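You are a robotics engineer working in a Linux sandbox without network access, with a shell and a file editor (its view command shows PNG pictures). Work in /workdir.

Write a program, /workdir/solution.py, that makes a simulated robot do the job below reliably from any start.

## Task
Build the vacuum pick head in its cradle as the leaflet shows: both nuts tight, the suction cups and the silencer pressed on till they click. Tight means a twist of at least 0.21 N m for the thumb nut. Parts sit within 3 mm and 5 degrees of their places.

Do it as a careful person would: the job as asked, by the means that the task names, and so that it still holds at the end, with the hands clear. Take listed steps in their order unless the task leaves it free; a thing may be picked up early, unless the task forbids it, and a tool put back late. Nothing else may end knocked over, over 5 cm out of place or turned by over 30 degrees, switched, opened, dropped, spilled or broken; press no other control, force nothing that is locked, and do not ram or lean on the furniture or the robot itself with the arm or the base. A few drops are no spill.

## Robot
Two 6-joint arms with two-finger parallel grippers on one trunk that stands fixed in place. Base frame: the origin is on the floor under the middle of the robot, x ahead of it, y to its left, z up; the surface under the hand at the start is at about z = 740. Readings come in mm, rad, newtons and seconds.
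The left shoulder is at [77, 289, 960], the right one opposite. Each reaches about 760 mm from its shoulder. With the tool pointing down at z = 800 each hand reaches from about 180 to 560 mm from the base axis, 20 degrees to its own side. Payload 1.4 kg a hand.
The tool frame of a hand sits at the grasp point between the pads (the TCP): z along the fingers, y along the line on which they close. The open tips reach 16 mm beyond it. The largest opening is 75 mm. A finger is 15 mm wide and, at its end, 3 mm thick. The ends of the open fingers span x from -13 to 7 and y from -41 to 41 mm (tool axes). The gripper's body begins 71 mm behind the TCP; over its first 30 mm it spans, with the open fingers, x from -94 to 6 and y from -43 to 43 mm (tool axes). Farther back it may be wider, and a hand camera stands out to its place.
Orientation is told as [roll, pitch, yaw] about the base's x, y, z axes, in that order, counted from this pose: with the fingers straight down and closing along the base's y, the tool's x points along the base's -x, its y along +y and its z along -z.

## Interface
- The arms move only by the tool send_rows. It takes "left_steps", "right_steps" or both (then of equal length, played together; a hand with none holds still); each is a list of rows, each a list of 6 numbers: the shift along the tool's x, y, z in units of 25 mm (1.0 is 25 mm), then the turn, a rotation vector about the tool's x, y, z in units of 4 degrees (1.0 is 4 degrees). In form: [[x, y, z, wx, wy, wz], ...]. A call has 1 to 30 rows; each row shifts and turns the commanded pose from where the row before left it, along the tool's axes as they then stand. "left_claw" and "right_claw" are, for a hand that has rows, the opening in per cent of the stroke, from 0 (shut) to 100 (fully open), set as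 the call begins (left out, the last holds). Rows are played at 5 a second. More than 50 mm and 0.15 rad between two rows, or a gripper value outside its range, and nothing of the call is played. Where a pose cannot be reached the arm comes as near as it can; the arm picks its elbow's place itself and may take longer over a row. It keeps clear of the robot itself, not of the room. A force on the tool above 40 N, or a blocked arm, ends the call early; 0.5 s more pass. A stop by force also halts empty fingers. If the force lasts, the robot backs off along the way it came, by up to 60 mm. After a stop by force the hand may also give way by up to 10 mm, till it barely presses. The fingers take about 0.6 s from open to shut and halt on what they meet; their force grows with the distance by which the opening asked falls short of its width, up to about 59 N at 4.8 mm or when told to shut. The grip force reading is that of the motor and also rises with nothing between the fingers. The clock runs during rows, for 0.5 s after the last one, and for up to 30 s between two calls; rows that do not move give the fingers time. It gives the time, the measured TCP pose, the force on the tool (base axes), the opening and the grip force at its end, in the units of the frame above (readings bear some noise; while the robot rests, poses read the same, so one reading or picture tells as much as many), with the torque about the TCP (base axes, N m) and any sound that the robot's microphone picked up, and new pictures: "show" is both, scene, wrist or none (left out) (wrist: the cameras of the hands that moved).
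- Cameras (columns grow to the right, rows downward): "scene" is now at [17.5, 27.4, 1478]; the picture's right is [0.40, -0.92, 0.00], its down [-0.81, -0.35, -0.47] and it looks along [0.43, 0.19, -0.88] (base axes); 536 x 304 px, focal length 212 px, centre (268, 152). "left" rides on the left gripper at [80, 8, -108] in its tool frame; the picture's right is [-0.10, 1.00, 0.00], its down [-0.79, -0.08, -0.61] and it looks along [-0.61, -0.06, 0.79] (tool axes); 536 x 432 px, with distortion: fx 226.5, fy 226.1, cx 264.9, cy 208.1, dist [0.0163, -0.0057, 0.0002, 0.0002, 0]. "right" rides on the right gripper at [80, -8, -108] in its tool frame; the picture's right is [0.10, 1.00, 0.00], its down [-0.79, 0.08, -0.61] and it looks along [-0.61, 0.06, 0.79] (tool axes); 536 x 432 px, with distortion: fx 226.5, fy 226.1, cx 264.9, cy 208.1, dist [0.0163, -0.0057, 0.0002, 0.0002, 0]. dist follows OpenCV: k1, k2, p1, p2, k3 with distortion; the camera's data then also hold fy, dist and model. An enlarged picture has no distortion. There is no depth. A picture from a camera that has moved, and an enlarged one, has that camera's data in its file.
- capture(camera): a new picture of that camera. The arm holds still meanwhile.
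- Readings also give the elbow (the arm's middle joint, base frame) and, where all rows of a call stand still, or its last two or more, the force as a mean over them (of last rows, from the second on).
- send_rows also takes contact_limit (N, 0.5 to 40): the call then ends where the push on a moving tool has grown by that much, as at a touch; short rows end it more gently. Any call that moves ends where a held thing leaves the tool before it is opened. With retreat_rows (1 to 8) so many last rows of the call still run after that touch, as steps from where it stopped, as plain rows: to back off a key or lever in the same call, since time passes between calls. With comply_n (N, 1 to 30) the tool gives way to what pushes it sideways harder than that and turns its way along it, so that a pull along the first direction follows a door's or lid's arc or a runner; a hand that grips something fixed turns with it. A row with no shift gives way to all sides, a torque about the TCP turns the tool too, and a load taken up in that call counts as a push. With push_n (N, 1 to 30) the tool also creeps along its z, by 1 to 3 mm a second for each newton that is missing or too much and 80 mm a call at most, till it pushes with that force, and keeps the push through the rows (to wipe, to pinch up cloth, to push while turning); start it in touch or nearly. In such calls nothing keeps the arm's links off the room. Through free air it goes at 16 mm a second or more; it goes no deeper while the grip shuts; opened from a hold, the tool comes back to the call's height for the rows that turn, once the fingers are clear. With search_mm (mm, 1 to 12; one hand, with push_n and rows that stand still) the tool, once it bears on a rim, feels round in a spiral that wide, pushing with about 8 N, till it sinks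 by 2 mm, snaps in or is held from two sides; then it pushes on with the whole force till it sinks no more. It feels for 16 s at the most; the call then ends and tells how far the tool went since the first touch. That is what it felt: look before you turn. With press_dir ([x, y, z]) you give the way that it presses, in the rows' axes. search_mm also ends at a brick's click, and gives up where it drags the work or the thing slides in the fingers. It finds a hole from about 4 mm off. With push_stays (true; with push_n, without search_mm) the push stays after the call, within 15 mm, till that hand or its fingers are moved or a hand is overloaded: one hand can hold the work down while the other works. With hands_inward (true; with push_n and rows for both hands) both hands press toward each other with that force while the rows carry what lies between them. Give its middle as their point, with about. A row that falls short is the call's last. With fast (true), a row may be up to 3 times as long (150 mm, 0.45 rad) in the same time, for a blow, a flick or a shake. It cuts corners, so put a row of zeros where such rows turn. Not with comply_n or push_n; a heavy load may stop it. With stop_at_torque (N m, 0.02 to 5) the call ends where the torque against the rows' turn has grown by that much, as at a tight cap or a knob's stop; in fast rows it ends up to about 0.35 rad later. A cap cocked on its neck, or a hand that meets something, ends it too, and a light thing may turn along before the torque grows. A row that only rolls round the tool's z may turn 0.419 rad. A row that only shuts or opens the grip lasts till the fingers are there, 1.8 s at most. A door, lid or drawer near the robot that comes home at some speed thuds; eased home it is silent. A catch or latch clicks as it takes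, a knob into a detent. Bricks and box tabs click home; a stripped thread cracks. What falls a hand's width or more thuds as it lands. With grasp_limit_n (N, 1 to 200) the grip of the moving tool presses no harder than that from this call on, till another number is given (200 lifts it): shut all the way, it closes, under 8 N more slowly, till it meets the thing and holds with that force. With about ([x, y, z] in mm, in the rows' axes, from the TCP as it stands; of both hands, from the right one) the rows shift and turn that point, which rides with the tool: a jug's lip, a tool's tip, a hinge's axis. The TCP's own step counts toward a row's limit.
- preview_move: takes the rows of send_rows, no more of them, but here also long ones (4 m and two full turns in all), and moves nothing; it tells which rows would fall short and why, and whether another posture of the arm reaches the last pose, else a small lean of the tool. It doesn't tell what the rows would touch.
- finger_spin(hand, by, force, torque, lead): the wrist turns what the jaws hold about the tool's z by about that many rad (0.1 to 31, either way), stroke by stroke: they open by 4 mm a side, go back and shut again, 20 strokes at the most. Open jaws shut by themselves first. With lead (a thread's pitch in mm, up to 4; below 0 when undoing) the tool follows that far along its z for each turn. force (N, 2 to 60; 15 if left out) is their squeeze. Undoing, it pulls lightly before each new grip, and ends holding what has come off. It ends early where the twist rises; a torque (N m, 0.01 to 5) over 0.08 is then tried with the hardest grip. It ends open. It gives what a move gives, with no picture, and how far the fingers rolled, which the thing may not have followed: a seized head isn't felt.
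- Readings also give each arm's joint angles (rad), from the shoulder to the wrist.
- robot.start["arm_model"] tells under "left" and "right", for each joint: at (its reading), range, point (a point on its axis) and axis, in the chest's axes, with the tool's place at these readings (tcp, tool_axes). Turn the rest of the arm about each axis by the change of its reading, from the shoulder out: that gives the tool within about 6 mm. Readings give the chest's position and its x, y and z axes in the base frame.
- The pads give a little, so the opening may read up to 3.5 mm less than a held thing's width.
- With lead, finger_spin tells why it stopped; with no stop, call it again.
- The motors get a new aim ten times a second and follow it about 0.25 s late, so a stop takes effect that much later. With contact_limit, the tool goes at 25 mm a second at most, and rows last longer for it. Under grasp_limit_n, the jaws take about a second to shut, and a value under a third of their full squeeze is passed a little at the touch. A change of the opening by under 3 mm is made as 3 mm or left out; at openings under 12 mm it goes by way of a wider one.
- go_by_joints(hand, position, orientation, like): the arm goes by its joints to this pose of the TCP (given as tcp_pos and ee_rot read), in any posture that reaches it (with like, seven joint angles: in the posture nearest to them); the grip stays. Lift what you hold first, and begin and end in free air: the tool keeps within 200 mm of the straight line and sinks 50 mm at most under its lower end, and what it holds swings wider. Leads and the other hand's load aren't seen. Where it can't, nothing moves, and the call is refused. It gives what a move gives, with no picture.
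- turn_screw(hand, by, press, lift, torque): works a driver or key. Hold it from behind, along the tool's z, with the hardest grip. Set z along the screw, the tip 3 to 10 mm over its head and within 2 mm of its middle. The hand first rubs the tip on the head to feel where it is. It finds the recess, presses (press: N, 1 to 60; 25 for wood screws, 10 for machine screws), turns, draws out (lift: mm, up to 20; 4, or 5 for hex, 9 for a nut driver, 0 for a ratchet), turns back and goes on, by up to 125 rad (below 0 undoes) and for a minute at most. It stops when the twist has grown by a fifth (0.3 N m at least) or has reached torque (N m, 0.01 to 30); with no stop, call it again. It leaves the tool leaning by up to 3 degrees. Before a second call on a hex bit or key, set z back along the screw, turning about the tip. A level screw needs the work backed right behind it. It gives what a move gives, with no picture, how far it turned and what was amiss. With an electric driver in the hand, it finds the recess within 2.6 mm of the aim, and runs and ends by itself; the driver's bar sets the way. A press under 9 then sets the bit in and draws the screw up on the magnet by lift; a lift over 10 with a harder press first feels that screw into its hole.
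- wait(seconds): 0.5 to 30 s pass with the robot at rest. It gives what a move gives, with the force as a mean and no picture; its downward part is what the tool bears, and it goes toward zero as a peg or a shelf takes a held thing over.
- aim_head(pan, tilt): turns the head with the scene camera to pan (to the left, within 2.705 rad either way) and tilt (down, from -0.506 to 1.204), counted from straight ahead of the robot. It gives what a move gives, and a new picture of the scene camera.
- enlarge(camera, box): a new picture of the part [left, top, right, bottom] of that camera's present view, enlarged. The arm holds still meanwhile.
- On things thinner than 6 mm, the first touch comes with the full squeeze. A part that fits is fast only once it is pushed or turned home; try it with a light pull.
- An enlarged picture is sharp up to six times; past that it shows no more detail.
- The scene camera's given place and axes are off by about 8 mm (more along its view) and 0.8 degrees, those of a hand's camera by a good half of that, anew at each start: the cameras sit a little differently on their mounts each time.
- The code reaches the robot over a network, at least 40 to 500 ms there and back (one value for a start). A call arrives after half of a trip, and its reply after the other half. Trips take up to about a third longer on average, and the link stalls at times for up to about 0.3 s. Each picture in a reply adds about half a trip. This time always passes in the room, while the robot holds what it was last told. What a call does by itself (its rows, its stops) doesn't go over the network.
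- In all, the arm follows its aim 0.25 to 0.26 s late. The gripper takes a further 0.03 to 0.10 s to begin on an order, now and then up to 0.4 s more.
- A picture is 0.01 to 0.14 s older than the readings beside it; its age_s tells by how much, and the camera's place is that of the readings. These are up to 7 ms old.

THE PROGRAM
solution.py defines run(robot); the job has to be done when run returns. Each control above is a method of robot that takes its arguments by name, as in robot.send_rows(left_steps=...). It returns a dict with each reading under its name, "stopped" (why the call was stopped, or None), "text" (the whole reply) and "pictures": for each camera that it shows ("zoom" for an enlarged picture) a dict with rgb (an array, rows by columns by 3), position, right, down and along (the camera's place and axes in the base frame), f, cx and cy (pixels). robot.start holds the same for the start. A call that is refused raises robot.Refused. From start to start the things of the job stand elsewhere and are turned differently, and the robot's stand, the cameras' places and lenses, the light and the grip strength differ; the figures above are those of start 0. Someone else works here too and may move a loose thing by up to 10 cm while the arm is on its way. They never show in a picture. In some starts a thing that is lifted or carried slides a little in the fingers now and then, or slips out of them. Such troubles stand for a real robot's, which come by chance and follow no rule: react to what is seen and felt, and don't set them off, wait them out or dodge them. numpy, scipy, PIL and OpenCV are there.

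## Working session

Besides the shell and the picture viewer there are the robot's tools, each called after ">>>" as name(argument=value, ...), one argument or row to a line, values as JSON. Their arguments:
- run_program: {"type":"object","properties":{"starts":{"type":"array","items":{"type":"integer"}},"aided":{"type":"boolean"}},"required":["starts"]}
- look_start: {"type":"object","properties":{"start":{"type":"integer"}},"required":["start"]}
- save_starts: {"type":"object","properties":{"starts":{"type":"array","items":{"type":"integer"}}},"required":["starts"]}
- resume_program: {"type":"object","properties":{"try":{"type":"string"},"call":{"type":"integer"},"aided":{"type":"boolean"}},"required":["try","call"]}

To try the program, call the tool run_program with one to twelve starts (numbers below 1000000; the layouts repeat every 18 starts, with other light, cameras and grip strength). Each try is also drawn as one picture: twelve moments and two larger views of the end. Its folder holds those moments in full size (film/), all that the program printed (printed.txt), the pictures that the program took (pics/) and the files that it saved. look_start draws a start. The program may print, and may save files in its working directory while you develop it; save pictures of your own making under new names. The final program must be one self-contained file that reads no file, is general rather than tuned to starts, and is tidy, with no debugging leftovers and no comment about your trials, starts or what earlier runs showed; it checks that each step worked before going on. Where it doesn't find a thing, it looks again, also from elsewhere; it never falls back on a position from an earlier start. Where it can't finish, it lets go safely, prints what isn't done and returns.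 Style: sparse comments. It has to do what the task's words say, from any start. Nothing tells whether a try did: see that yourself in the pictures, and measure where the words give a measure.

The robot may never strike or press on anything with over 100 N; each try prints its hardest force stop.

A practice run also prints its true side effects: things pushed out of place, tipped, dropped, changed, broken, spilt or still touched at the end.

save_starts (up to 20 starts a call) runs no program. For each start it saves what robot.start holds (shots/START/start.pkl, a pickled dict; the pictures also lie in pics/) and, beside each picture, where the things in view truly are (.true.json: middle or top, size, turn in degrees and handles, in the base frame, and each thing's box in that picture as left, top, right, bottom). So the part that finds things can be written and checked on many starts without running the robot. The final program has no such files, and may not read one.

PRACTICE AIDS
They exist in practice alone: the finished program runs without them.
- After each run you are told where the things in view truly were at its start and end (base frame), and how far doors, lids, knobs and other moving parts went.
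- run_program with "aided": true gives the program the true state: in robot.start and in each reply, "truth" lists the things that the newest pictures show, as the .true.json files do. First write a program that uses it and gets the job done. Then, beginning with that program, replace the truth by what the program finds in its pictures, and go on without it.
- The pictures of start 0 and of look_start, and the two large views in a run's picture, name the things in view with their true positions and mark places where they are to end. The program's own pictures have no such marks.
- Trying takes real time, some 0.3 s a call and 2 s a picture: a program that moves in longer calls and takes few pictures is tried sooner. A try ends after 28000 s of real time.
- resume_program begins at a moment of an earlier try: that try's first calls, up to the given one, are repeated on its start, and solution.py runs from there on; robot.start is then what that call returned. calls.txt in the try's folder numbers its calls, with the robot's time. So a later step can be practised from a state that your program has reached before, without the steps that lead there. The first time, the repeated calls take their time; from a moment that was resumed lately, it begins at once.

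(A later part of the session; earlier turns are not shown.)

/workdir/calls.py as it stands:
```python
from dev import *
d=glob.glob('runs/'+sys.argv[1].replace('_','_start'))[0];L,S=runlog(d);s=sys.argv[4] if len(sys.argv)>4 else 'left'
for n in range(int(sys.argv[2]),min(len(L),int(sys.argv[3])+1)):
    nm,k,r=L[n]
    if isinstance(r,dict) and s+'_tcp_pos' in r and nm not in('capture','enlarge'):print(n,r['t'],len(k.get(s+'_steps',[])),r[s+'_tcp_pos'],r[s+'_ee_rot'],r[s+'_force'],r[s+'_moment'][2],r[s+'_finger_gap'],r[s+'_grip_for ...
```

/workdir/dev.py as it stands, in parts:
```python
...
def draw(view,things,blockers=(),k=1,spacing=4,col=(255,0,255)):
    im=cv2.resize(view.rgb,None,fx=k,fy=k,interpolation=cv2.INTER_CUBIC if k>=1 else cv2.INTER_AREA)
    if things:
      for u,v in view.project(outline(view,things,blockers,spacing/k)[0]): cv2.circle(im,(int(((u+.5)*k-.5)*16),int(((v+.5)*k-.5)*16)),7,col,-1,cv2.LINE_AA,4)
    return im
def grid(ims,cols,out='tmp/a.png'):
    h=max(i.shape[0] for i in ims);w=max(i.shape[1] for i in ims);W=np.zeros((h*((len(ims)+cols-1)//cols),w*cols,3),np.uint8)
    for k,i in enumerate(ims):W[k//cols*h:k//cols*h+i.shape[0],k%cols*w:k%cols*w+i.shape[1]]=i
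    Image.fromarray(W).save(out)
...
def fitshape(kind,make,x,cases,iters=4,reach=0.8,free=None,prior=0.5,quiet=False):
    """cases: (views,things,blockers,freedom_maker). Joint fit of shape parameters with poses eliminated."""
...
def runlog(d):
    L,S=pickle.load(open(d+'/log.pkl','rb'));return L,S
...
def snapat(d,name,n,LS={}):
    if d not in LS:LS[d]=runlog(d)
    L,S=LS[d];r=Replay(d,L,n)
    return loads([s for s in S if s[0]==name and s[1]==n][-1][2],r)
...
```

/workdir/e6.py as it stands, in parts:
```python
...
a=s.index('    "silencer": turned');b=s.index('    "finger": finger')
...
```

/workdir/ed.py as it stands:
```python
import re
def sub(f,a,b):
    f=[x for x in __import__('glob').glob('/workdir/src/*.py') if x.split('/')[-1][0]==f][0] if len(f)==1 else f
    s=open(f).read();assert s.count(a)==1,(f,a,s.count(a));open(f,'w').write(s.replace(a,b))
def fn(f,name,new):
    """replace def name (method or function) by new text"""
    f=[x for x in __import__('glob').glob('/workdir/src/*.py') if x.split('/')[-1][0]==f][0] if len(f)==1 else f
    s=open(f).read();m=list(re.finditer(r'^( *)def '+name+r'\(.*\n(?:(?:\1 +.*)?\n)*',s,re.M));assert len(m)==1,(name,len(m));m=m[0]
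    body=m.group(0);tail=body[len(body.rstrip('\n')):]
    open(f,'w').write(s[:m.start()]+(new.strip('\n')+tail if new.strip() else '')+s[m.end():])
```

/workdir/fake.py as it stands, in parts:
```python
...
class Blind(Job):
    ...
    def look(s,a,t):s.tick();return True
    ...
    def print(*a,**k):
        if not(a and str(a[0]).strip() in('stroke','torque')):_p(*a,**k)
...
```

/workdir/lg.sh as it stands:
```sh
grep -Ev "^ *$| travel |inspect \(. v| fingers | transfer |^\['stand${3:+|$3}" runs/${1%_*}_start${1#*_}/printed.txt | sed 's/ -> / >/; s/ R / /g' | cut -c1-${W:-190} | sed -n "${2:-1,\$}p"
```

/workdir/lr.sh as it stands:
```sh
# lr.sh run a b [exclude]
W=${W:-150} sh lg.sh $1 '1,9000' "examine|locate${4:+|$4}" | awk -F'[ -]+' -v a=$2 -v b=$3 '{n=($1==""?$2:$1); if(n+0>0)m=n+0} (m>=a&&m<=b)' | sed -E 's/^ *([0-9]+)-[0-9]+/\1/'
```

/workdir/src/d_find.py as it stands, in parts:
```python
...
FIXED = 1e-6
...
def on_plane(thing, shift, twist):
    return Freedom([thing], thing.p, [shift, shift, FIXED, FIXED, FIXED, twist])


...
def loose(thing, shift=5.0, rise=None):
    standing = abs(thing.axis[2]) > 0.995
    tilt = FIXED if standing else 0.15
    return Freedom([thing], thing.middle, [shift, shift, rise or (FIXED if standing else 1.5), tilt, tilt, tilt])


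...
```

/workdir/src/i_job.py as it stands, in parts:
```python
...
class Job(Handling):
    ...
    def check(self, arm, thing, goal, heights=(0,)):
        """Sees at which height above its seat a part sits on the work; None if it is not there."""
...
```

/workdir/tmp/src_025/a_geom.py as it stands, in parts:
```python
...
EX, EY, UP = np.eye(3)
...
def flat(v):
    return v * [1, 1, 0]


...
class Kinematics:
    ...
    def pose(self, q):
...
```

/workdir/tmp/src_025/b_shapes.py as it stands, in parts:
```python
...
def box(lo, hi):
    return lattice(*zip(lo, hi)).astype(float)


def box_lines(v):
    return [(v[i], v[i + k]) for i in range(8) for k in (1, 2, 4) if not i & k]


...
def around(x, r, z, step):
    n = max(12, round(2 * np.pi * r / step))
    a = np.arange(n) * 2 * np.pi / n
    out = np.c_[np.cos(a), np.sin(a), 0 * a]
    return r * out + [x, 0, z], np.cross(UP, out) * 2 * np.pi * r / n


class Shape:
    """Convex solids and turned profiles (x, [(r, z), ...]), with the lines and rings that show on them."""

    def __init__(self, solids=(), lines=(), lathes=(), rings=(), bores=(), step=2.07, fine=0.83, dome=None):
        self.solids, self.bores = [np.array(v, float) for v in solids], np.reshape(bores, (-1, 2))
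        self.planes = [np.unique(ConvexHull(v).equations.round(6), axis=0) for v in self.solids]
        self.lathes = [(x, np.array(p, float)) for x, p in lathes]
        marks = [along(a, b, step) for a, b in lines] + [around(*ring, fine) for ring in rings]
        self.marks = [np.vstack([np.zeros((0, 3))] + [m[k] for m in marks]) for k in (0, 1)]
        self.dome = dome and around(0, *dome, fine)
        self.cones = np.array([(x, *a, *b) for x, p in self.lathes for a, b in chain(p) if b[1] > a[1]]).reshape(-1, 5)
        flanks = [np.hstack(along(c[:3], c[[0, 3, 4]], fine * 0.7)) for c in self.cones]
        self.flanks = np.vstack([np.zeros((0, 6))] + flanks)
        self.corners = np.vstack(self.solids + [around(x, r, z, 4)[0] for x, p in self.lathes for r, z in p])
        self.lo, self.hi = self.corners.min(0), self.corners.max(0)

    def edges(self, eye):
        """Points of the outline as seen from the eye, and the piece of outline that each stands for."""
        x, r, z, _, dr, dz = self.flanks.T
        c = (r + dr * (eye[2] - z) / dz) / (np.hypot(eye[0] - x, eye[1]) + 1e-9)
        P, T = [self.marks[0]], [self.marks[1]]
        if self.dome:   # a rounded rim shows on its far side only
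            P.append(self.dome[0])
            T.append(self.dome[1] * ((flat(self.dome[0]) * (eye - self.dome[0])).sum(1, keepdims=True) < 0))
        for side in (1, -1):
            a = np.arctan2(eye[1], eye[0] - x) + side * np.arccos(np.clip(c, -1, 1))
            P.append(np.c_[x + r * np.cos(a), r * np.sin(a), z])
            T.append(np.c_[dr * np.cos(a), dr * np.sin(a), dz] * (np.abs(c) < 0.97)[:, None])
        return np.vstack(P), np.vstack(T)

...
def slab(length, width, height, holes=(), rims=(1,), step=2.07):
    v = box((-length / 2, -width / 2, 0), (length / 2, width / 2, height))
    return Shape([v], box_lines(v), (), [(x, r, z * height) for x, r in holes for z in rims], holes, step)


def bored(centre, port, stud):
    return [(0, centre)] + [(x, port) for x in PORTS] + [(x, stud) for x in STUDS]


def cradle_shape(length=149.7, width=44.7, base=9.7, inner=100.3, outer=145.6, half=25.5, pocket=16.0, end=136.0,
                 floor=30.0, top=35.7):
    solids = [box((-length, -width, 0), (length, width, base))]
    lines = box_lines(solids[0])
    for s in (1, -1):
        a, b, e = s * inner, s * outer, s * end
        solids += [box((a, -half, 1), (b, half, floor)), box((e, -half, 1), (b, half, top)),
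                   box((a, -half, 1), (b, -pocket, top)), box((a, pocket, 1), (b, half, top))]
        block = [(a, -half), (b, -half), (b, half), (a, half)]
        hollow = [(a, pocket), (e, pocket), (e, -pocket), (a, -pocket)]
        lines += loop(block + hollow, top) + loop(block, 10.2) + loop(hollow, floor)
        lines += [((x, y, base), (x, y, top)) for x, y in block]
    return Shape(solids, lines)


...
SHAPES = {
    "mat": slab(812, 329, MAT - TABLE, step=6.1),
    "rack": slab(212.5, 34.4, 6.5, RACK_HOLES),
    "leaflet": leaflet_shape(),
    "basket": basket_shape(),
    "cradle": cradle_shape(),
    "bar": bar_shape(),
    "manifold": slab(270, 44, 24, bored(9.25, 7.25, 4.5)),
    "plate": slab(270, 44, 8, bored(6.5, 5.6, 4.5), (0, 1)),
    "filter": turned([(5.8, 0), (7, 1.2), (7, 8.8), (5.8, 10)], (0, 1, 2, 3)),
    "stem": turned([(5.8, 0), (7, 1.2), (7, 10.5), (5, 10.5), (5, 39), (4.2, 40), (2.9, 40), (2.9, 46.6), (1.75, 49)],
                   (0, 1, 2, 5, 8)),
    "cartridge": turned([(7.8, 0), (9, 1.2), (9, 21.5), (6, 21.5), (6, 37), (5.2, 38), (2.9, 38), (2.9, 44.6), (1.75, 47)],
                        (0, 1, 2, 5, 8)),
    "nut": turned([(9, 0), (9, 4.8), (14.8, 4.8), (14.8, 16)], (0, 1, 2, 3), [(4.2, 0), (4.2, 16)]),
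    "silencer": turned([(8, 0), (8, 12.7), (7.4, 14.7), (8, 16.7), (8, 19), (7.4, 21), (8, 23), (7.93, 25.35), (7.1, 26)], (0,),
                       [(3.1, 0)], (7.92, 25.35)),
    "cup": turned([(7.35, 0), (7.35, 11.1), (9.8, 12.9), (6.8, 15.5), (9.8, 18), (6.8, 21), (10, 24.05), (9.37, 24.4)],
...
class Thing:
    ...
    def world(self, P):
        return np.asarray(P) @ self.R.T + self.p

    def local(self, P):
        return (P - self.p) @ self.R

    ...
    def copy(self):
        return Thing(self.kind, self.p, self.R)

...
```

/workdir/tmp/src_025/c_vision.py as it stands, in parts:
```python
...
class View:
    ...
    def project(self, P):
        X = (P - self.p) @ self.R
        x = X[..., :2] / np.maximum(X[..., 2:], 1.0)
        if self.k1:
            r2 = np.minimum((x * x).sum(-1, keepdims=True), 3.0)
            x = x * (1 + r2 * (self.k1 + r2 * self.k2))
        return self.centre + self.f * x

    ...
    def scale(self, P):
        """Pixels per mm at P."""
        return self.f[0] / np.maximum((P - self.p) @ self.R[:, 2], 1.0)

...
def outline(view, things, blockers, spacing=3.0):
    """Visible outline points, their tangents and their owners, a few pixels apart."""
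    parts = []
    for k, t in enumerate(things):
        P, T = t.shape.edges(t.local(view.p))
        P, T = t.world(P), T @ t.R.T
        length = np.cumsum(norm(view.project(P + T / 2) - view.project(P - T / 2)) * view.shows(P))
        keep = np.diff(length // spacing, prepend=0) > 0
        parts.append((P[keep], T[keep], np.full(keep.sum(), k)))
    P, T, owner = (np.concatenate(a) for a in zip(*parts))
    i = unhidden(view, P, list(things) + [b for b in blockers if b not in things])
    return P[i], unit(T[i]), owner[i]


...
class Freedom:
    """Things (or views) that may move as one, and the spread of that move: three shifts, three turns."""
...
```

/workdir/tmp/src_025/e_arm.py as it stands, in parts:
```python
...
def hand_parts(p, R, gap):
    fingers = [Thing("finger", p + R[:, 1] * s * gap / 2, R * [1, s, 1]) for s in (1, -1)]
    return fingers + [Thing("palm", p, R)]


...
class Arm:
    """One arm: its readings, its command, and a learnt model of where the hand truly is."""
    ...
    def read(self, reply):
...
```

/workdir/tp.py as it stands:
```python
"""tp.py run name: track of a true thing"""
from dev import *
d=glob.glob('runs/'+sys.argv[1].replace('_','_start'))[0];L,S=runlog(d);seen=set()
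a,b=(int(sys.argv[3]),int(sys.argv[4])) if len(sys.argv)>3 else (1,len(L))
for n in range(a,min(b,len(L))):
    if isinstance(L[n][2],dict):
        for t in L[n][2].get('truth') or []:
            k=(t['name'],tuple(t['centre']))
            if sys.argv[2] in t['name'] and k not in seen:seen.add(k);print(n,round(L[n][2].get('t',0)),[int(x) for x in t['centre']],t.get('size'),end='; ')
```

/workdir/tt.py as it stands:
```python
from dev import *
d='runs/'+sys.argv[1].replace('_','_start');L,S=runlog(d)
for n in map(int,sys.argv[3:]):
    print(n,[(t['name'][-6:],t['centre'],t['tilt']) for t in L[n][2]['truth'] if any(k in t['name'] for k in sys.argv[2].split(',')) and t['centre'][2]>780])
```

```bash
cd /workdir && export OMP_NUM_THREADS=1 && cat > t68.py <<'E'
from dev import *
V=[];_v=Arm.view
def view(s,p):V.append(_v(s,p));return V[-1]
Arm.view=view
ims=[];ims2=[]
for s,n in ((81,300),(89,427),(84,359),(75,336),(83,371),(80,322)):
    d=f'runs/025_start{s}';nm='look' if n==359 else 'check';j,a,k=snapat(d,nm,n)
    if nm=='look':j.look(*a);t=a[1];W=[]
    else:j.check(*a[:3]);t=a[2];W=j.work_seen
    v=V[-1];c=v.project(t.world([0,0,36])).astype(int);r=int(13*v.scale(t.world([0,0,36])));K=150/r
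    for im,o in ((draw(v,[],k=K),ims),(draw(v,[t],W,k=K,spacing=7),ims2)):
        x,y=(c*K).astype(int);o.append(im[max(0,y-170):y+170,max(0,x-150):x+150])
grid(ims+ims2,6)
E
python t68.py
```

```text
(no output)
```

View /workdir/tmp/a.png

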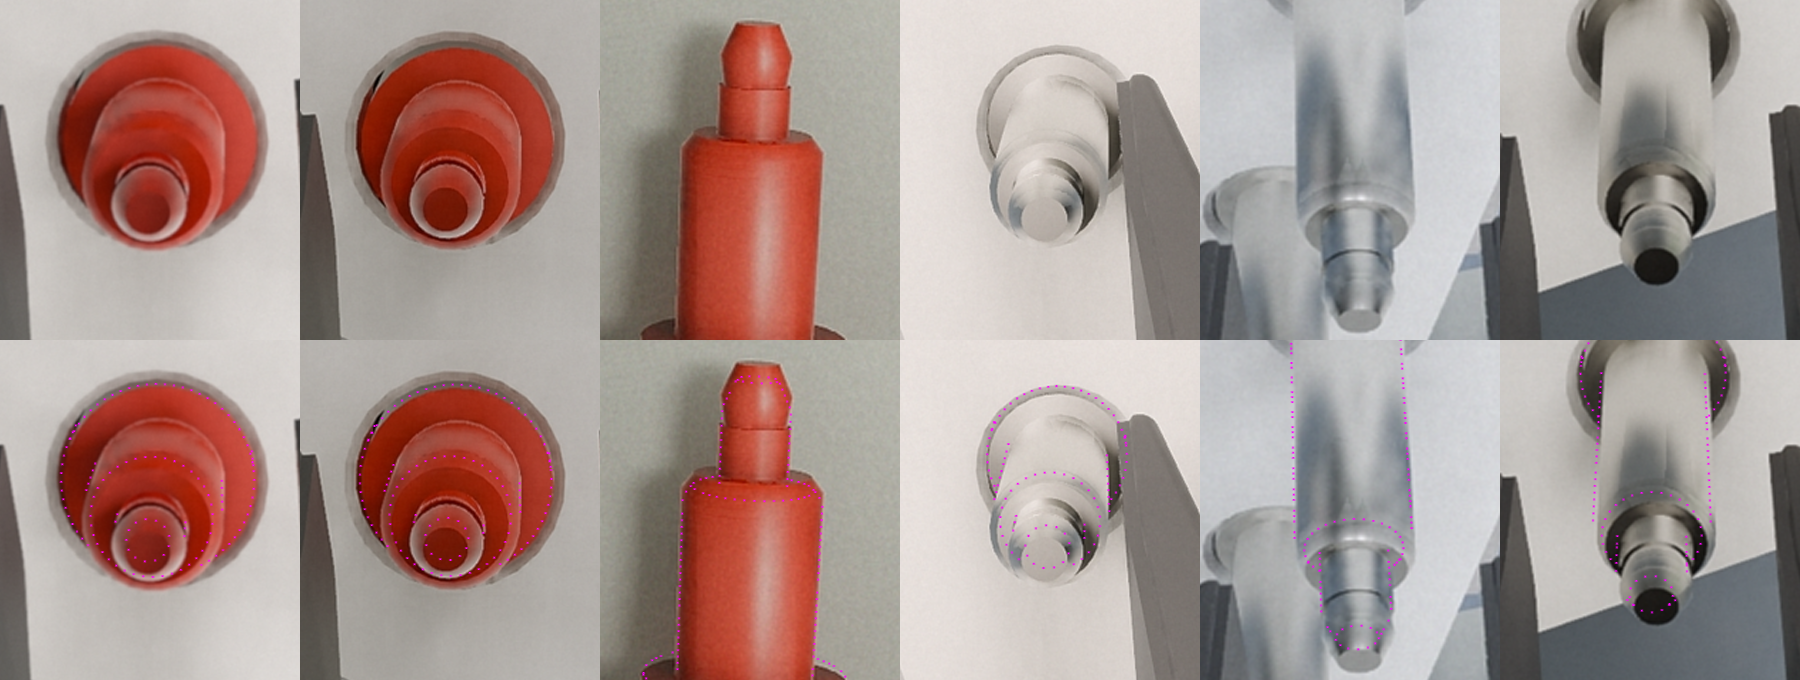

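```bash
cd /workdir && export OMP_NUM_THREADS=1 && python - <<'E'
from ed import *
sub('b','step=2.07, fine=0.83, dome=None):','step=2.07, fine=0.83, domes=()):')
sub('b','        self.dome = dome and around(0, *dome, fine)\n','        self.domes = [around(0, *dome, fine) for dome in domes]\n')
sub('b','''        if self.dome:   # a rounded rim shows on its far side only
            P.append(self.dome[0])
            T.append(self.dome[1] * ((flat(self.dome[0]) * (eye - self.dome[0])).sum(1, keepdims=True) < 0))
''','''        for rim, pieces in self.domes:   # a rounded rim shows on its far side only
            P.append(rim)
            T.append(pieces * ((flat(rim) * (eye - rim)).sum(1, keepdims=True) < 0))
''')
fn('b','turned','''
def turned(profile, rings, bores=(), domes=()):
    return Shape(lathes=[(0, profile)], rings=[(0, *profile[i]) for i in rings] + [(0, *b) for b in bores],
                 domes=[profile[i] for i in domes])
''')
sub('b','[(3.1, 0)], (7.92, 25.35)),','[(3.1, 0)], (7,)),')
E
cat > t69.py <<'E'
from dev import *
V=[];_v=Arm.view
def view(s,p):V.append(_v(s,p));return V[-1]
Arm.view=view
def mani(x):
    v=box((-135,-x[3],0),(135,x[3],24));H=bored(9.25,7.25,4.5)
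    return Shape([v],box_lines(v),(),[(a,r+x[0],24-x[1]) for a,r in H[:5]]+[(a,r+x[2],24) for a,r in H[:5]]+[(a,r,24) for a,r in H[5:]],[(a,r+x[2]) for a,r in H])
def stem(x):return turned([(5.8,0),(7,1.2),(7,x[6]),(5,x[6]),(5,x[0]),(x[1],x[2]),(2.9,x[2]),(x[3],x[4]),(x[5],49)],(0,1,2,5,8),(),(4,7))
def cart(x):return turned([(7.8,0),(9,1.2),(9,x[6]),(6,x[6]),(6,x[0]),(x[1],x[2]),(2.9,x[2]),(x[3],x[4]),(x[5],47)],(0,1,2,5,8),(),(4,7))
cases=[];looks={'stem':[],'cartridge':[]}
for d in sorted(glob.glob('runs/025*')):
    L,S=runlog(d)
    for nm,n,_ in S:
        if nm not in('check','look'):continue
        j,a,k=snapat(d,nm,n);arm,th=a[:2]
        if th.kind not in looks or arm.held is not None:continue
        if nm=='look':
            if j.look(*a):looks[th.kind].append(([V[-1]],[th],hand_parts(*arm.pose(),arm.gap),[loose(th,rise=1.)]))
            continue
        j.check(*a[:3],(0,2));t=a[2].copy();W=[w for w in j.work_seen if w.kind in('manifold','stem','cartridge','bar')]+[t];v=V[-1]
        cases.append(([v],W,hand_parts(*arm.pose(),arm.gap),[Freedom([v],t.p,[2,2,2,.003,.003,.005]),on_plane(W[0],.5,.003)]+[Freedom([w],w.p+5*UP,[.15,.15,FIXED,.012,.012,FIXED]) for w in W[2:]]))
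print(len(cases),[len(v) for v in looks.values()])
xm=[0,.8,.8,22];xs=[39,4.2,40,3,46.3,1.75,10.5];xc=[37,5.2,38,3,44.3,1.75,21.5]
SHAPES['stem']=stem(xs);SHAPES['cartridge']=cart(xc)
for it in range(2):
    xm=fitshape('manifold',mani,xm,cases,2,.5)
    xs=fitshape('stem',stem,xs,cases+looks['stem'],2,.5)
    xc=fitshape('cartridge',cart,xc,[c for c in cases if c[1][-1].kind=='cartridge']+looks['cartridge'],2,.5)
E
time python t69.py
```

```text
44 [64, 21]
manifold [0.04, 1.0, 1.01, 21.99] sd [0.01 0.02 0.01 0.01] match [0.69 0.9 ]
stem [38.79, 4.29, 40.06, 2.98, 46.46, 1.8, 10.51] sd [0.03 0.01 0.02 0.01 0.04 0.01 0.01] match [0.68 0.93]
cartridge [36.87, 5.12, 38.03, 2.98, 44.45, 1.82, 21.24] sd [0.06 0.02 0.03 0.02 0.08 0.02 0.03] match [0.62 0.9 ]
manifold [0.06, 1.04, 1.05, 22.01] sd [0.01 0.02 0.   0.01] match [0.68 0.92]
stem [38.67, 4.3, 40.06, 2.97, 46.52, 1.8, 10.51] sd [0.03 0.01 0.02 0.01 0.04 0.01 0.01] match [0.69 0.94]
cartridge [36.82, 5.05, 38.1, 2.97, 44.5, 1.85, 21.01] sd [0.05 0.01 0.03 0.02 0.08 0.02 0.03] match [0.61 0.91]
real	0m36.920s
user	0m34.627s
sys	0m2.092s
```

```bash
cd /workdir && export OMP_NUM_THREADS=1 && python - <<'E'
from ed import *
sub('b','''def cradle_shape(''','''def manifold_shape(height=24.0, chamfer=1.0):
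    v, holes = box((-135, -22, 0), (135, 22, height)), bored(10.3, 8.3, 4.5)
    rings = [(x, r, height) for x, r in holes] + [(x, r - chamfer, height - chamfer) for x, r in holes[:5]]
    return Shape([v], box_lines(v), (), rings, holes)


def cradle_shape(''')
sub('b','slab(270, 44, 24, bored(9.25, 7.25, 4.5))','manifold_shape()')
sub('b','''(5, 39), (4.2, 40), (2.9, 40), (2.9, 46.6), (1.75, 49)],
                   (0, 1, 2, 5, 8)),''','''(5, 38.7), (4.3, 40), (2.9, 40), (3, 46.5), (1.8, 49)],
                   (0, 1, 2, 5, 8), (), (4, 7)),''')
sub('b','''(9, 21.5), (6, 21.5), (6, 37), (5.2, 38), (2.9, 38), (2.9, 44.6), (1.75, 47)],
                        (0, 1, 2, 5, 8)),''','''(9, 21), (6, 21), (6, 36.8), (5.1, 38), (2.9, 38), (3, 44.5), (1.8, 47)],
                        (0, 1, 2, 5, 8), (), (4, 7)),''')
E
time python t67.py stem,cartridge,cup,silencer,bar,manifold,plate,nut
```

```text
('bar', False) 10 none 0 err -0.92 sd 1.15 match 0.85 min 0.79
     80:47 a31 t0 h-3.58 m0.88; 89:67 a32 t0 h-2.25 m0.83;
('manifold', False) 9 none 0 err -1.07 sd 0.28 match 0.73 min 0.68
     
('stem', True) 35 none 0 err -0.16 sd 0.45 match 0.93 min 0.85
     
('stem', False) 34 none 0 err 0.39 sd 0.35 match 0.92 min 0.68
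     
('cartridge', True) 7 none 0 err -0.93 sd 0.87 match 0.93 min 0.84
     
('cartridge', False) 10 none 0 err 1.07 sd 1.08 match 0.93 min 0.85
     81:300 a11 t0 h2.79 m0.85; 81:305 a9 t0 h3.52 m0.87;
('plate', False) 7 none 0 err -1.87 sd 0.66 match 0.91 min 0.88
     73:804 a42 t0 h-2.25 m0.91; 81:875 a17 t0 h-3.21 m0.92; 83:967 a48 t0 h-2.04 m0.93;
('nut', False) 233 none 0 err 0.05 sd 0.64 match 0.95 min 0.87
     81:1011 a33 t7 h4.96 m0.91; 81:1031 a33 t4 h1.41 m1.00; 81:1036 a33 t3 h0.81 m0.96; 81:1051 a33 t1 h-1.50 m0.97;
('silencer', False) 7 none 0 err 0.08 sd 0.38 match 0.99 min 0.95
     
('cup', False) 28 none 1 err -0.48 sd 0.39 match 0.94 min 0.48
     74:1155 a49 t0 h m0.48;
real	1m36.523s
user	1m32.371s
sys	0m1.585s
```

```bash
cd /workdir && export OMP_NUM_THREADS=1 && python - <<'E'
from ed import *
sub('b','fine=0.83, domes=()):','fine=0.83, domes=(), faint=()):')
sub('b','        self.domes = [around(0, *dome, fine) for dome in domes]\n','        self.domes, self.faint = [around(0, *dome, fine) for dome in domes], [around(*ring, fine) for ring in faint]\n')
sub('b','    def edges(self, eye):','    def edges(self, eye, close=True):')
sub('b','''        P, T = [self.marks[0]], [self.marks[1]]
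''','''        P, T = map(list, zip(self.marks, *self.faint * close))
''')
sub('c','t.shape.edges(t.local(view.p))','t.shape.edges(t.local(view.p), bool(view.scale(t.p) > 4))')
fn('b','manifold_shape','''
def manifold_shape(height=24.0, chamfer=1.0):
    v, holes = box((-135, -22, 0), (135, 22, height)), bored(10.3, 8.3, 4.5)
    mouths = [(x, r, height) for x, r in holes]
    rings = [(x, r - chamfer, z - chamfer) for x, r, z in mouths[:5]] + mouths[5:]
    return Shape([v], box_lines(v), (), rings, holes, faint=mouths[:5])
''')
E
time python t67.py stem,cartridge,manifold,plate,bar; cat t61.py | head -40; python show.py 025_74 1155r 1154r; sh lr.sh 025_74 1035 1085 reach
```

```text
('bar', False) 10 none 0 err -0.92 sd 1.15 match 0.85 min 0.79
     80:47 a31 t0 h-3.58 m0.88; 89:67 a32 t0 h-2.25 m0.83;
('manifold', False) 9 none 0 err -1.18 sd 0.28 match 0.97 min 0.95
     
('stem', True) 35 none 0 err -0.14 sd 0.45 match 0.93 min 0.85
     
('stem', False) 34 none 0 err 0.39 sd 0.35 match 0.92 min 0.68
     
('cartridge', True) 7 none 0 err -0.93 sd 0.87 match 0.93 min 0.84
     
('cartridge', False) 10 none 0 err 1.07 sd 1.08 match 0.93 min 0.85
     81:300 a11 t0 h2.79 m0.85; 81:305 a9 t0 h3.52 m0.87;
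('plate', False) 7 none 0 err -1.87 sd 0.66 match 0.91 min 0.88
     73:804 a42 t0 h-2.25 m0.91; 81:875 a17 t0 h-3.21 m0.92; 83:967 a48 t0 h-2.04 m0.93;
"sequential replay of long-part sights"
from dev import *
import re
V=[];_r=refine
def refine(views,*a):V[:]=views;return _r(views,*a)
OUT=[];import dev;dev.refine=refine
class Same:
    def __init__(s,d,L):s.d=d;s.L=L
    def enlarge(s,camera,box):
        n=s.n+(camera=='scene');p=dict(s.L[n][2]['pictures']['zoom'],rgb=np.array(Image.open(picfile(s.d,s.L,n)).convert('RGB')));return {'pictures':{'zoom':p}}
for s in sys.argv[2:]:
  d=f'runs/024_start{s}';L,S=runlog(d);T=open(d+'/printed.txt').read()
  for kind,name,ref,z in(('bar','carrier bar','build cradle',798),('manifold','vacuum manifold','carrier bar',796),('plate','clamp plate','carrier bar',812)):
    if kind[0] not in sys.argv[1]:continue
    a,b=map(int,re.search(r'^(\d+)-(\d+) attempt \('+kind,T,re.M).groups());N=[x[1] for x in S if x[0]=='sight' and a<x[1]<b][:12]
    B,(arm,g,_),_=snapat(d,'sight',N[0]);r=B.robot=arm.robot=Same(d,L);r.n=N[0]
    B.work_seen=[t.copy() for t in B.built if t.kind!='filter'];g0=g.copy();B.register(g);E=[];ims=[]
    for n in range(N[0],N[-1]+1):
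        if L[n][0]=='send_rows':arm.take(L[n][2])
        if n in N:
            r.n=n;m=B.sight(arm,g,n==N[0]);tr={t['name']:t for t in L[n+1][2]['truth']+L[n][2]['truth']};h=arm.held
            if str(n) in os.environ.get('N','').split():OUT+=[draw(v,B.work_seen+[h],hand_parts(*arm.pose(),arm.gap),k=3,spacing=6)[a:b,c:e] for v,(a,b,c,e) in zip((V[0],V[-1]),((0,900,550,1150),(0,900,400,1300)))]
            if name not in tr or ref not in tr:continue
            o=(np.array(tr[name]['centre'])-tr[ref]['centre'])@g.R;o[2]=tr[name]['centre'][2]-z
            E.append(np.r_[g.local(h.p)-o,(np.degrees(heading(g.R.T@h.R[:,0]))-tr[name]['yaw']+tr[ref]['yaw']+90)%180-90])
            if os.environ.get('P'):print('  ',n,round(m,2),g.local(h.p).round(1),E[-1].round(1),(h.axis@g.R[:,:2]*57).round(1),tr[name]['tilt'])
    print(s,kind,'reg',g0.local(g.p)[:2].round(1),len(E),'bias',np.mean(E,0).round(1),np.std(E,0).round(1),flush=True)

if OUT:Image.fromarray(np.vstack([np.hstack(OUT[k:k+2]) for k in range(0,len(OUT),2)])).save('tmp/a.png')
1035 check  >0.27  
1035 seated  >True  
1038 look (L cup[455.2,32.0,740.1]) >True 0.98 
1046 inspect  > 0.70 grip [2.6,0.8,24.6] [-9.1,-0.0] 
1036 pick (L cup[456.7,32.1,769.2]/10.2 g20) >  
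1036 fetch  >L  2s
1049 sight  >0.83 off [0.1,1.4,36.6] tilt [3.7,-5.0] grip [3.6,2.0,22.2] [-4.3,-2.0] 
1047 bring  >  
1054 sight  >0.81 off [1.0,-2.2,12.2] tilt [2.7,-0.4] grip [4.5,2.3,20.8] [-3.3,-4.5] 
1058 sight  >0.84 off [-0.2,-1.9,11.8] tilt [1.4,0.4] grip [4.9,2.4,20.5] [-3.8,-5.2] 
1062 sight  >0.86 off [1.6,-1.7,12.3] tilt [0.5,0.4] grip [5.2,2.4,20.2] [-4.1,-5.5] 
1063 work  >4.83 off [0.3,1.1,4.8] F [-4.1,-0.9,3.1]  
1064 sight  >0.84 off [0.0,0.4,5.3] tilt [-0.2,-0.3] grip [5.6,2.4,19.8] [-4.3,-5.5] 
1050 enter  >  
1065 work  >4.72 off [-0.6,0.3,4.7] F [-2.8,-0.5,7.6]  
1069 sight  >0.88 off [0.2,0.4,12.5] tilt [-0.9,-0.5] grip [5.1,2.1,20.1] [-3.8,-4.9] 
1070 work  >4.92 off [0.3,1.5,4.9] F [-3.3,-0.3,2.6]  
1071 sight  >0.86 off [-0.1,0.3,5.4] tilt [-0.4,-0.3] grip [5.6,2.1,19.5] [-4.1,-4.8] 
1068 enter  >  
1072 work  >5.11 off [-0.6,0.6,5.1] F [-0.2,0.1,8.6]  
1076 sight  >0.88 off [0.0,0.1,11.7] tilt [-1.1,0.1] grip [5.5,1.9,19.6] [-4.3,-4.2] 
1077 work  >5.72 off [-1.0,0.4,5.7] F [-6.9,-0.4,3.3]  
1078 sight  >0.86 off [-0.1,0.3,5.3] tilt [-0.1,-0.2] grip [5.5,1.9,19.6] [-4.3,-4.0] 
1075 enter  >  
1079 work  >4.91 off [0.2,0.5,4.9] F [-4.1,-0.7,8.3]  
1050 press  >!the cup did not click  
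the cup did not click
1084 put_down (L cup[386.0,516.0,746.0]) >  2s
1084 put_back (L) >  3s
1082 recover (cup[417.0,332.1,837.0]) >  5s
1036 attempt (cup (-76.00 0 91) 8.50) > t=1531.1 12s
real	0m30.300s
user	0m27.569s
sys	0m0.550s
```

```bash
cd /workdir && export OMP_NUM_THREADS=1 && python tt.py 025_74 cup 1046 1062 1064 1065 | cut -c1-250; python calls.py 025_74 1043 1047 left; python show.py 025_74 1038 1046 1049 1062 1064 1155 | grep -v work; for s in 73 74 75 80 81 83 89; do grep -B6 "press" runs/025_start$s/printed.txt | grep -E "work|sight" | sed -E 's/.*(work|sight) +-> ([-0-9.]+) off \[[^,]*,[^,]*,([^]]*)\](.*F \[[^,]*,[^,]*,([^]]*)\] ?(heard)?)?.*/\1 \3 \5 \6/' | sed 's/work //; s/sight/S/; s/heard/!/' | tr -s ' ' | tr '\n' ';' | cut -c1-420; echo; done
```

```text
1046 [('on cup', [467.0, 23.0, 787.0], 9)]
1062 [('p stem', [420.0, 327.0, 821.0], 0), ('p stem', [420.0, 289.0, 821.0], 0), ('p stem', [419.0, 174.0, 821.0], 0), ('p stem', [419.0, 212.0, 821.0], 0), ('on cup', [422.0, 325.0, 858.0], 17)]
1064 [('p stem', [421.0, 326.0, 821.0], 4), ('p stem', [420.0, 289.0, 821.0], 0), ('p stem', [419.0, 174.0, 821.0], 0), ('p stem', [419.0, 212.0, 821.0], 0), ('on cup', [425.0, 327.0, 851.0], 16)]
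1065 [('p stem', [421.0, 326.0, 821.0], 5), ('p stem', [420.0, 289.0, 821.0], 0), ('p stem', [419.0, 174.0, 821.0], 0), ('p stem', [419.0, 212.0, 821.0], 0), ('on cup', [425.0, 327.0, 850.0], 16)]
1043 1430.2 2 [472.3, 36.3, 760.9] [0.031, -0.225, -0.599] [1.8, -0.3, 0.6] -0.04 34.0 0.0  
1044 1432.7 6 [471.8, 36.2, 762.4] [0.035, -0.222, -0.6] [-2.2, 2.5, 0.6] -0.04 18.7 28.4  
1045 1434.3 5 [471.8, 36.7, 791.3] [0.033, -0.213, -0.601] [0.6, 0.2, -3.0] 0.0 18.7 29.0  
1047 1438.8 17 [420.3, 322.5, 894.9] [0.044, -0.035, 0.124] [3.9, -0.5, 1.2] -0.02 18.7 28.0  
1038 look (L cup[455.2,32.0,740.1]) True
1046 inspect (L) 
1049 sight (L cup[417.0,332.1,837.0] True) 0.84
1062 sight (L cup[417.0,332.1,837.0]) 0.87
1064 sight (L cup[417.0,332.1,837.0]) 0.84
S 12.1 ;0.5 1.9 ;S 0.8 ;-1.2 7.8 ;-4.3 15.5 !;S 13.7 ;-0.0 1.5 ;S 0.4 ;-1.1 10.1 ;-3.6 19.8 !;S 12.3 ;0.6 0.9 ;S 0.3 ;-1.8 8.0 ;-5.3 19.0 !;S 12.5 ;0.0 1.8 ;S 0.4 ;-1.4 9.8 ;-4.7 18.0 !;S 9.3 ;-0.7 1.6 ;S 0.1 ;-1.3 10.3 ;-4.4 17.3 !;

S 12.4 ;0.1 1.0 ;S 0.5 ;-0.3 8.9 ;-0.7 20.8 !;S 11.7 ;5.7 3.3 ;S 5.3 ;4.9 8.3 ;S 13.6 ;0.0 2.5 ;S 0.3 ;-0.3 9.3 ;-0.9 18.6 !;S 9.7 ;3.3 1.8 ;S 2.5 ;2.5 7.9 ;-7.7 13.4 !;S 12.9 ;1.7 0.2 ;S 2.4 ;-0.8 5.0 ;-2.5 15.3 !;S 12.4 ;-1.0 0.6 ;S 0.6 ;-0.1 7.5 ;-0.6 19.1 !;

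S 12.1 ;2.5 4.9 ;S 2.3 ;1.2 9.7 ;-1.6 19.7 !;S 12.2 ;3.7 0.7 ;S 3.6 ;-1.2 3.5 ;-5.0 16.6 !;S 11.3 ;1.0 1.2 ;S 1.5 ;-0.9 7.2 ;-4.0 16.5 !;S 14.2 ;1.2 1.0 ;S 1.6 ;-1.5 7.1 ;-4.7 17.6 !;S 12.6 ;0.0 2.7 ;S 0.5 ;-0.9 8.7 ;-4.4 17.1 !;

S 14.5 ;1.8 0.3 ;S 2.1 ;-2.6 8.5 ;-6.4 15.9 !;S 11.8 ;2.7 1.6 ;S 3.2 ;-1.5 6.7 ;-5.3 15.2 !;S 13.9 ;0.8 3.5 ;S 0.7 ;-1.1 8.1 ;-4.7 17.3 !;S 17.7 ;1.0 1.8 ;S 1.6 ;-0.4 8.2 ;-3.8 16.3 !;S 12.6 ;0.5 1.3 ;S 0.9 ;-0.6 7.1 ;-3.4 17.1 !;

S 11.2 ;0.5 2.6 ;S 1.1 ;-0.2 9.1 ;-2.1 19.1 !;S 10.5 ;0.2 1.4 ;S 0.4 ;-0.8 9.3 ;-2.9 17.0 !;S 11.7 ;0.7 0.9 ;S 1.1 ;-1.5 10.3 ;-3.3 17.0 !;S 10.9 ;0.3 0.7 ;S 0.4 ;-1.7 7.5 ;-4.4 17.6 !;S 12.6 ;0.2 0.7 ;S 0.4 ;-1.0 9.9 ;-3.7 17.8 !;

S 10.3 ;1.8 4.5 ;S 2.0 ;0.9 8.5 ;-0.9 17.4 !;S 8.7 ;3.2 3.2 ;S 4.2 ;2.0 9.6 ;-1.4 18.7 !;S 11.3 ;-0.2 1.4 ;S 0.4 ;-1.5 7.6 ;-4.5 20.5 !;S 15.6 ;0.6 2.0 ;S 0.4 ;-0.9 8.5 ;-3.5 19.1 !;S 11.5 ;-0.1 0.9 ;S -0.2 ;-1.5 9.5 ;-3.7 17.4 !;

S 10.8 ;0.2 2.7 ;S 0.8 ;-1.1 7.9 ;-5.3 20.1 !;S 11.3 ;-0.4 2.3 ;S -0.2 ;-1.5 8.4 ;-4.8 18.3 !;S 11.9 ;0.2 3.4 ;S 0.2 ;-0.6 9.6 ;-2.7 19.9 !;S 12.3 ;0.8 0.8 ;S 1.6 ;-0.3 8.4 ;-2.3 17.2 !;S 12.6 ;1.0 1.2 ;S 1.0 ;-0.6 8.5 ;-2.2 17.7 !;
Traceback (most recent call last):
  File "/workdir/show.py", line 13, in <module>
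    b,args,k=snapat(d,names[-1],n);r=getattr(b,names[-1])(*args,**k);print(n,names[-1],short(args),short(r))
                                     ~~~~~~~~~~~~~~~~~~~~^^^^^^^^^^^
  File "/workdir/src/i_job.py", line 75, in check
    twins = [Thing(thing.kind, goal.p + z * UP, goal.R) for z in heights]
                                                                 ^^^^^^^
TypeError: 'int' object is not iterable
```

View /workdir/tmp/a.png

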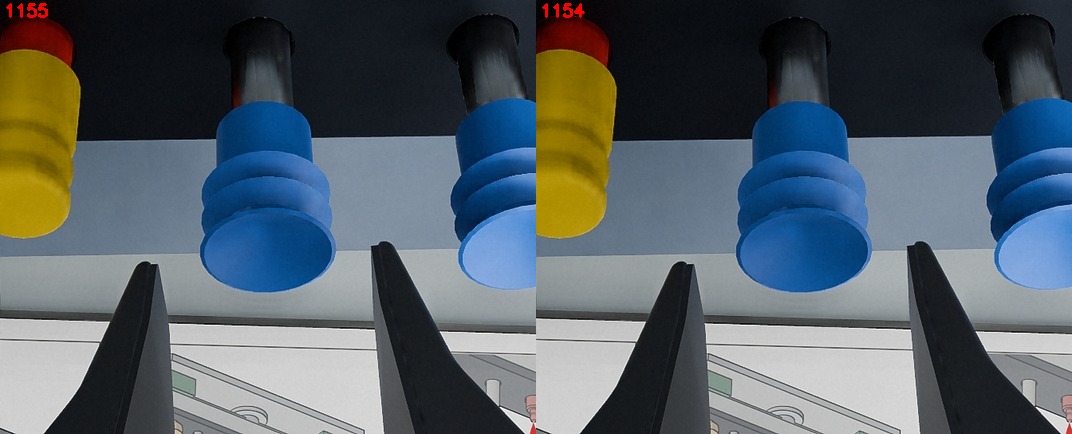

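```bash
cd /workdir && export OMP_NUM_THREADS=1 && python - <<'E'
from ed import *
sub('show.py',"b,args,k=snapat(d,names[-1],n);","b,args,k=snapat(d,names[-1],n);args=args[:3] if names[-1]=='check' and isinstance(args[-1],int) else args;")
E
python show.py 025_74 1037 1038 1046 1049 1062 1155 | grep -v work; sh lr.sh 025_74 1036 1046; python tp.py 025_74 "suction" 1036 1046
```

```text
1037 locate (L) v0.75
1038 look (L cup[455.2,32.0,740.1]) True
1046 inspect (L) 
1049 sight (L cup[417.0,332.1,837.0] True) 0.84
1062 sight (L cup[417.0,332.1,837.0]) 0.87
1155 check (L cup[416.6,294.1,837.5] cup[416.6,294.1,837.0]) 
1038 look (L cup[455.2,32.0,740.1]) >True 0.98 
1039 reach  > [1.6,-0.1,2.0] 
1041 reach  > [0.5,-0.4,0.0] 
1046 inspect  > 0.70 grip [2.6,0.8,24.6] [-9.1,-0.0] 
1036 pick (L cup[456.7,32.1,769.2]/10.2 g20) >  
1036 fetch  >L  2s
1036 attempt (cup (-76.00 0 91) 8.50) > t=1531.1 12s
1036 1422 [467, 22, 758] [20.0, 20.0, 24.0]; 1036 1422 [385, -111, 758] [20.0, 20.0, 24.0]; 1036 1422 [397, -13, 758] [20.0, 20.0, 24.0]; 1044 1433 [467, 23, 759] [20.0, 20.0, 24.0]; 1045 1434 [467, 23, 787] [20.0, 20.0, 24.0]; 
```

View /workdir/tmp/a.png

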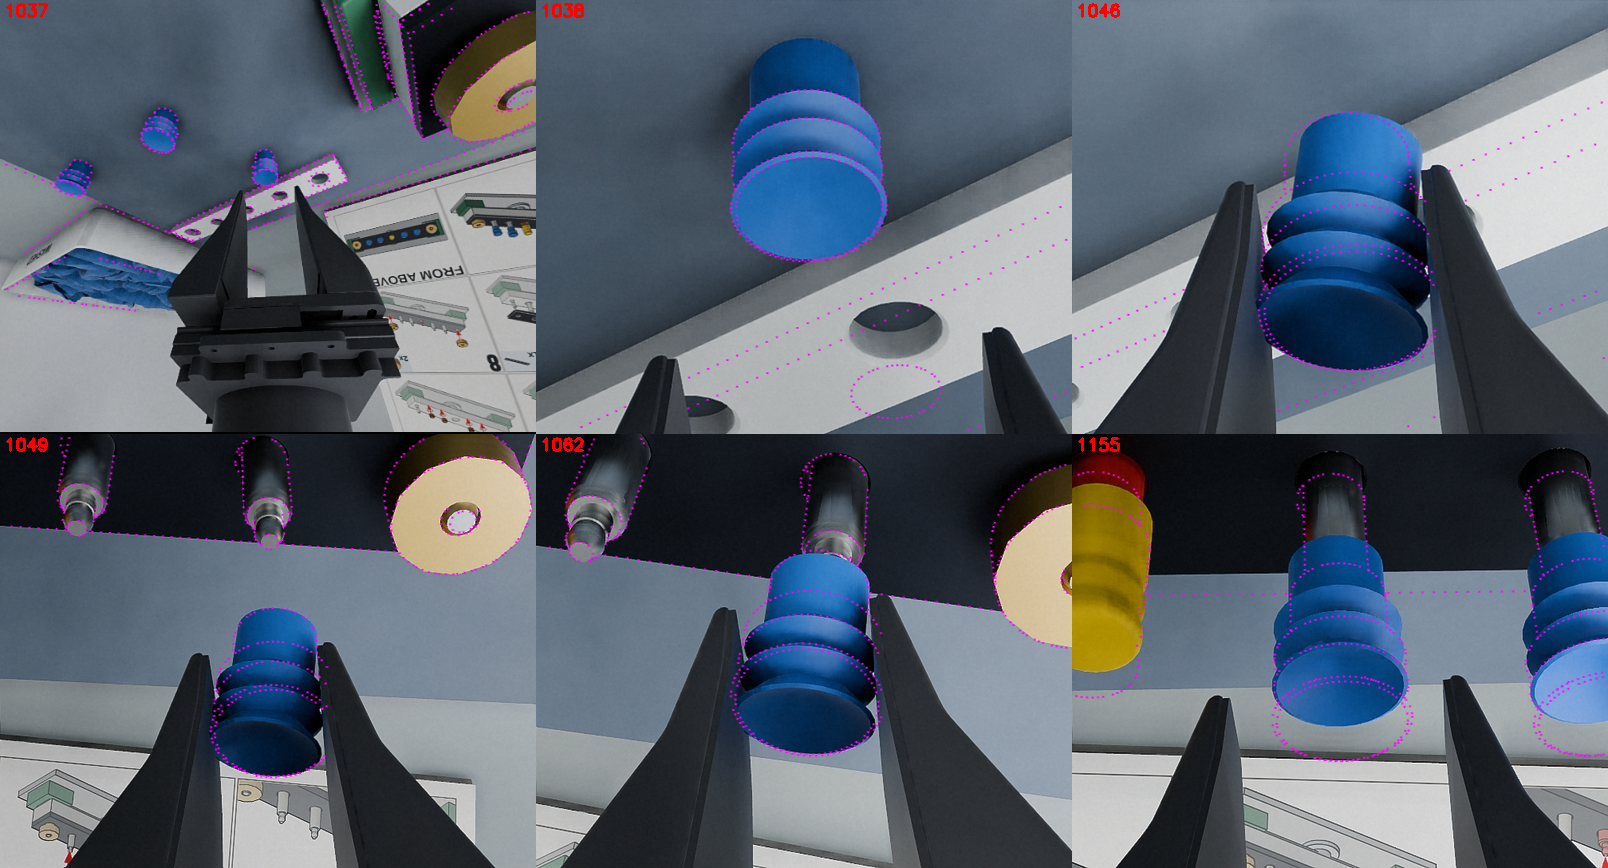

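```bash
cd /workdir && export OMP_NUM_THREADS=1 && cat > st.py <<'E'
import re,glob,sys,numpy as np
R={}
for d in sorted(glob.glob(f'runs/{sys.argv[1]}*')):
    T=open(d+'/printed.txt').read().split('\n');buf=[]
    for l in T:
        m=re.match(r' *(\d+)-\d+ (inspect|sight|locate|look) .*?-> +(?:v|True )?([\d.]+)',l)
        if m:buf.append((m[2],float(m[3]),d.split('start')[1]+':'+m[1]))
        m=re.match(r'\d+-\d+ (?:attempt \((\w+)|survey)',l)
        if m:
            for a,b,c in buf:R.setdefault((a,m[1] or 'survey'),[]).append((b,c))
            buf=[]
for k in sorted(R):
    v=sorted(R[k]);x=np.array([a for a,_ in v]);print(*k,len(v),np.percentile(x,[10,50]).round(2),' '.join(f'{c}={a}' for a,c in v[:4]))
E
python st.py 025
```

```text
inspect bar 10 [0.85 0.88] 73:46=0.83 84:44=0.85 86:42=0.85 80:32=0.86
inspect cartridge 13 [0.88 0.94] 81:284=0.85 80:396=0.87 74:363=0.9 80:421=0.91
inspect cup 44 [0.83 0.99] 74:1046=0.7 74:1113=0.73 74:1086=0.74 74:1134=0.78
inspect filter 63 [0.95 0.98] 75:132=0.94 75:231=0.94 81:129=0.94 75:234=0.95
inspect manifold 9 [0.91 0.93] 89:75=0.88 81:50=0.92 84:71=0.92 80:55=0.93
inspect nut 18 [0.94 0.96] 83:975=0.92 75:799=0.94 80:722=0.94 81:883=0.94
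inspect plate 10 [0.87 0.91] 81:660=0.82 73:533=0.88 83:929=0.89 73:510=0.9
inspect silencer 13 [0.93 0.97] 74:1020=0.86 75:1037=0.93 75:1061=0.95 83:1368=0.95
inspect stem 64 [0.94 0.98] 80:358=0.76 83:332=0.91 75:434=0.92 81:195=0.93
locate bar 37 [0.81 0.86] 84:34=0.78 84:36=0.8 73:33=0.81 81:21=0.81
locate cartridge 84 [0.7  0.79] 81:638=0.65 81:286=0.66 81:304=0.66 81:441=0.67
locate cup 73 [0.7  0.79] 81:1103=0.65 81:1157=0.65 81:1095=0.68 73:1152=0.69
locate filter 117 [0.73 0.8 ] 81:117=0.66 89:241=0.68 81:73=0.69 84:122=0.7
locate manifold 28 [0.82 0.86] 81:44=0.75 84:74=0.8 75:69=0.82 80:49=0.82
locate nut 78 [0.74 0.8 ] 81:885=0.66 74:840=0.67 81:898=0.68 81:995=0.69
locate plate 26 [0.8  0.85] 81:663=0.76 81:654=0.77 74:384=0.8 81:875=0.8
locate silencer 20 [0.71 0.77] 81:1070=0.61 75:1063=0.7 81:1079=0.71 74:1022=0.73
locate stem 97 [0.7  0.77] 84:226=0.64 80:248=0.65 89:308=0.66 80:289=0.68
locate survey 26 [0.79 0.82] 74:17=0.52 81:15=0.78 86:17=0.78 73:25=0.8
look bar 10 [0.92 0.94] 84:37=0.89 75:25=0.92 83:25=0.92 74:53=0.94
look cartridge 21 [0.85 0.89] 81:639=0.8 74:334=0.83 75:487=0.85 80:405=0.85
look cup 44 [0.94 0.97] 80:1037=0.92 89:1015=0.92 73:1207=0.93 73:1258=0.94
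look filter 120 [0.96 0.99] 80:127=0.92 75:192=0.94 75:242=0.94 83:149=0.94
look manifold 10 [0.92 0.96] 81:45=0.91 73:69=0.92 84:62=0.93 75:50=0.95
look nut 18 [0.9  0.93] 74:869=0.89 75:794=0.9 81:878=0.9 80:844=0.91
look plate 11 [0.87 0.92] 81:655=0.87 83:908=0.87 73:505=0.9 73:528=0.9
look silencer 13 [0.99 1.  ] 81:1071=0.96 73:1115=0.99 75:1046=0.99 83:1343=0.99
look stem 64 [0.9  0.96] 80:350=0.8 75:309=0.82 81:186=0.88 74:311=0.89
sight bar 34 [0.76 0.81] 81:31=0.68 74:64=0.73 81:34=0.74 80:40=0.76
sight cartridge 16 [0.87 0.9 ] 73:489=0.85 81:290=0.87 81:293=0.87 81:287=0.88
sight cup 132 [0.86 0.95] 74:1147=0.68 74:1141=0.7 74:1149=0.72 74:1054=0.81
sight filter 132 [0.86 0.93] 73:126=0.7 84:159=0.79 75:158=0.81 81:110=0.83
sight manifold 42 [0.81 0.84] 89:93=0.78 74:97=0.79 89:98=0.79 80:62=0.81
sight nut 59 [0.86 0.93] 73:978=0.79 73:983=0.79 73:830=0.8 80:725=0.85
sight plate 376 [0.78 0.83] 81:677=0.74 81:724=0.74 74:647=0.75 81:706=0.75
sight silencer 25 [0.88 0.91] 80:966=0.83 81:1080=0.88 81:1085=0.88 75:1068=0.89
sight stem 80 [0.81 0.9 ] 73:457=0.68 74:248=0.75 74:244=0.77 74:220=0.8
```

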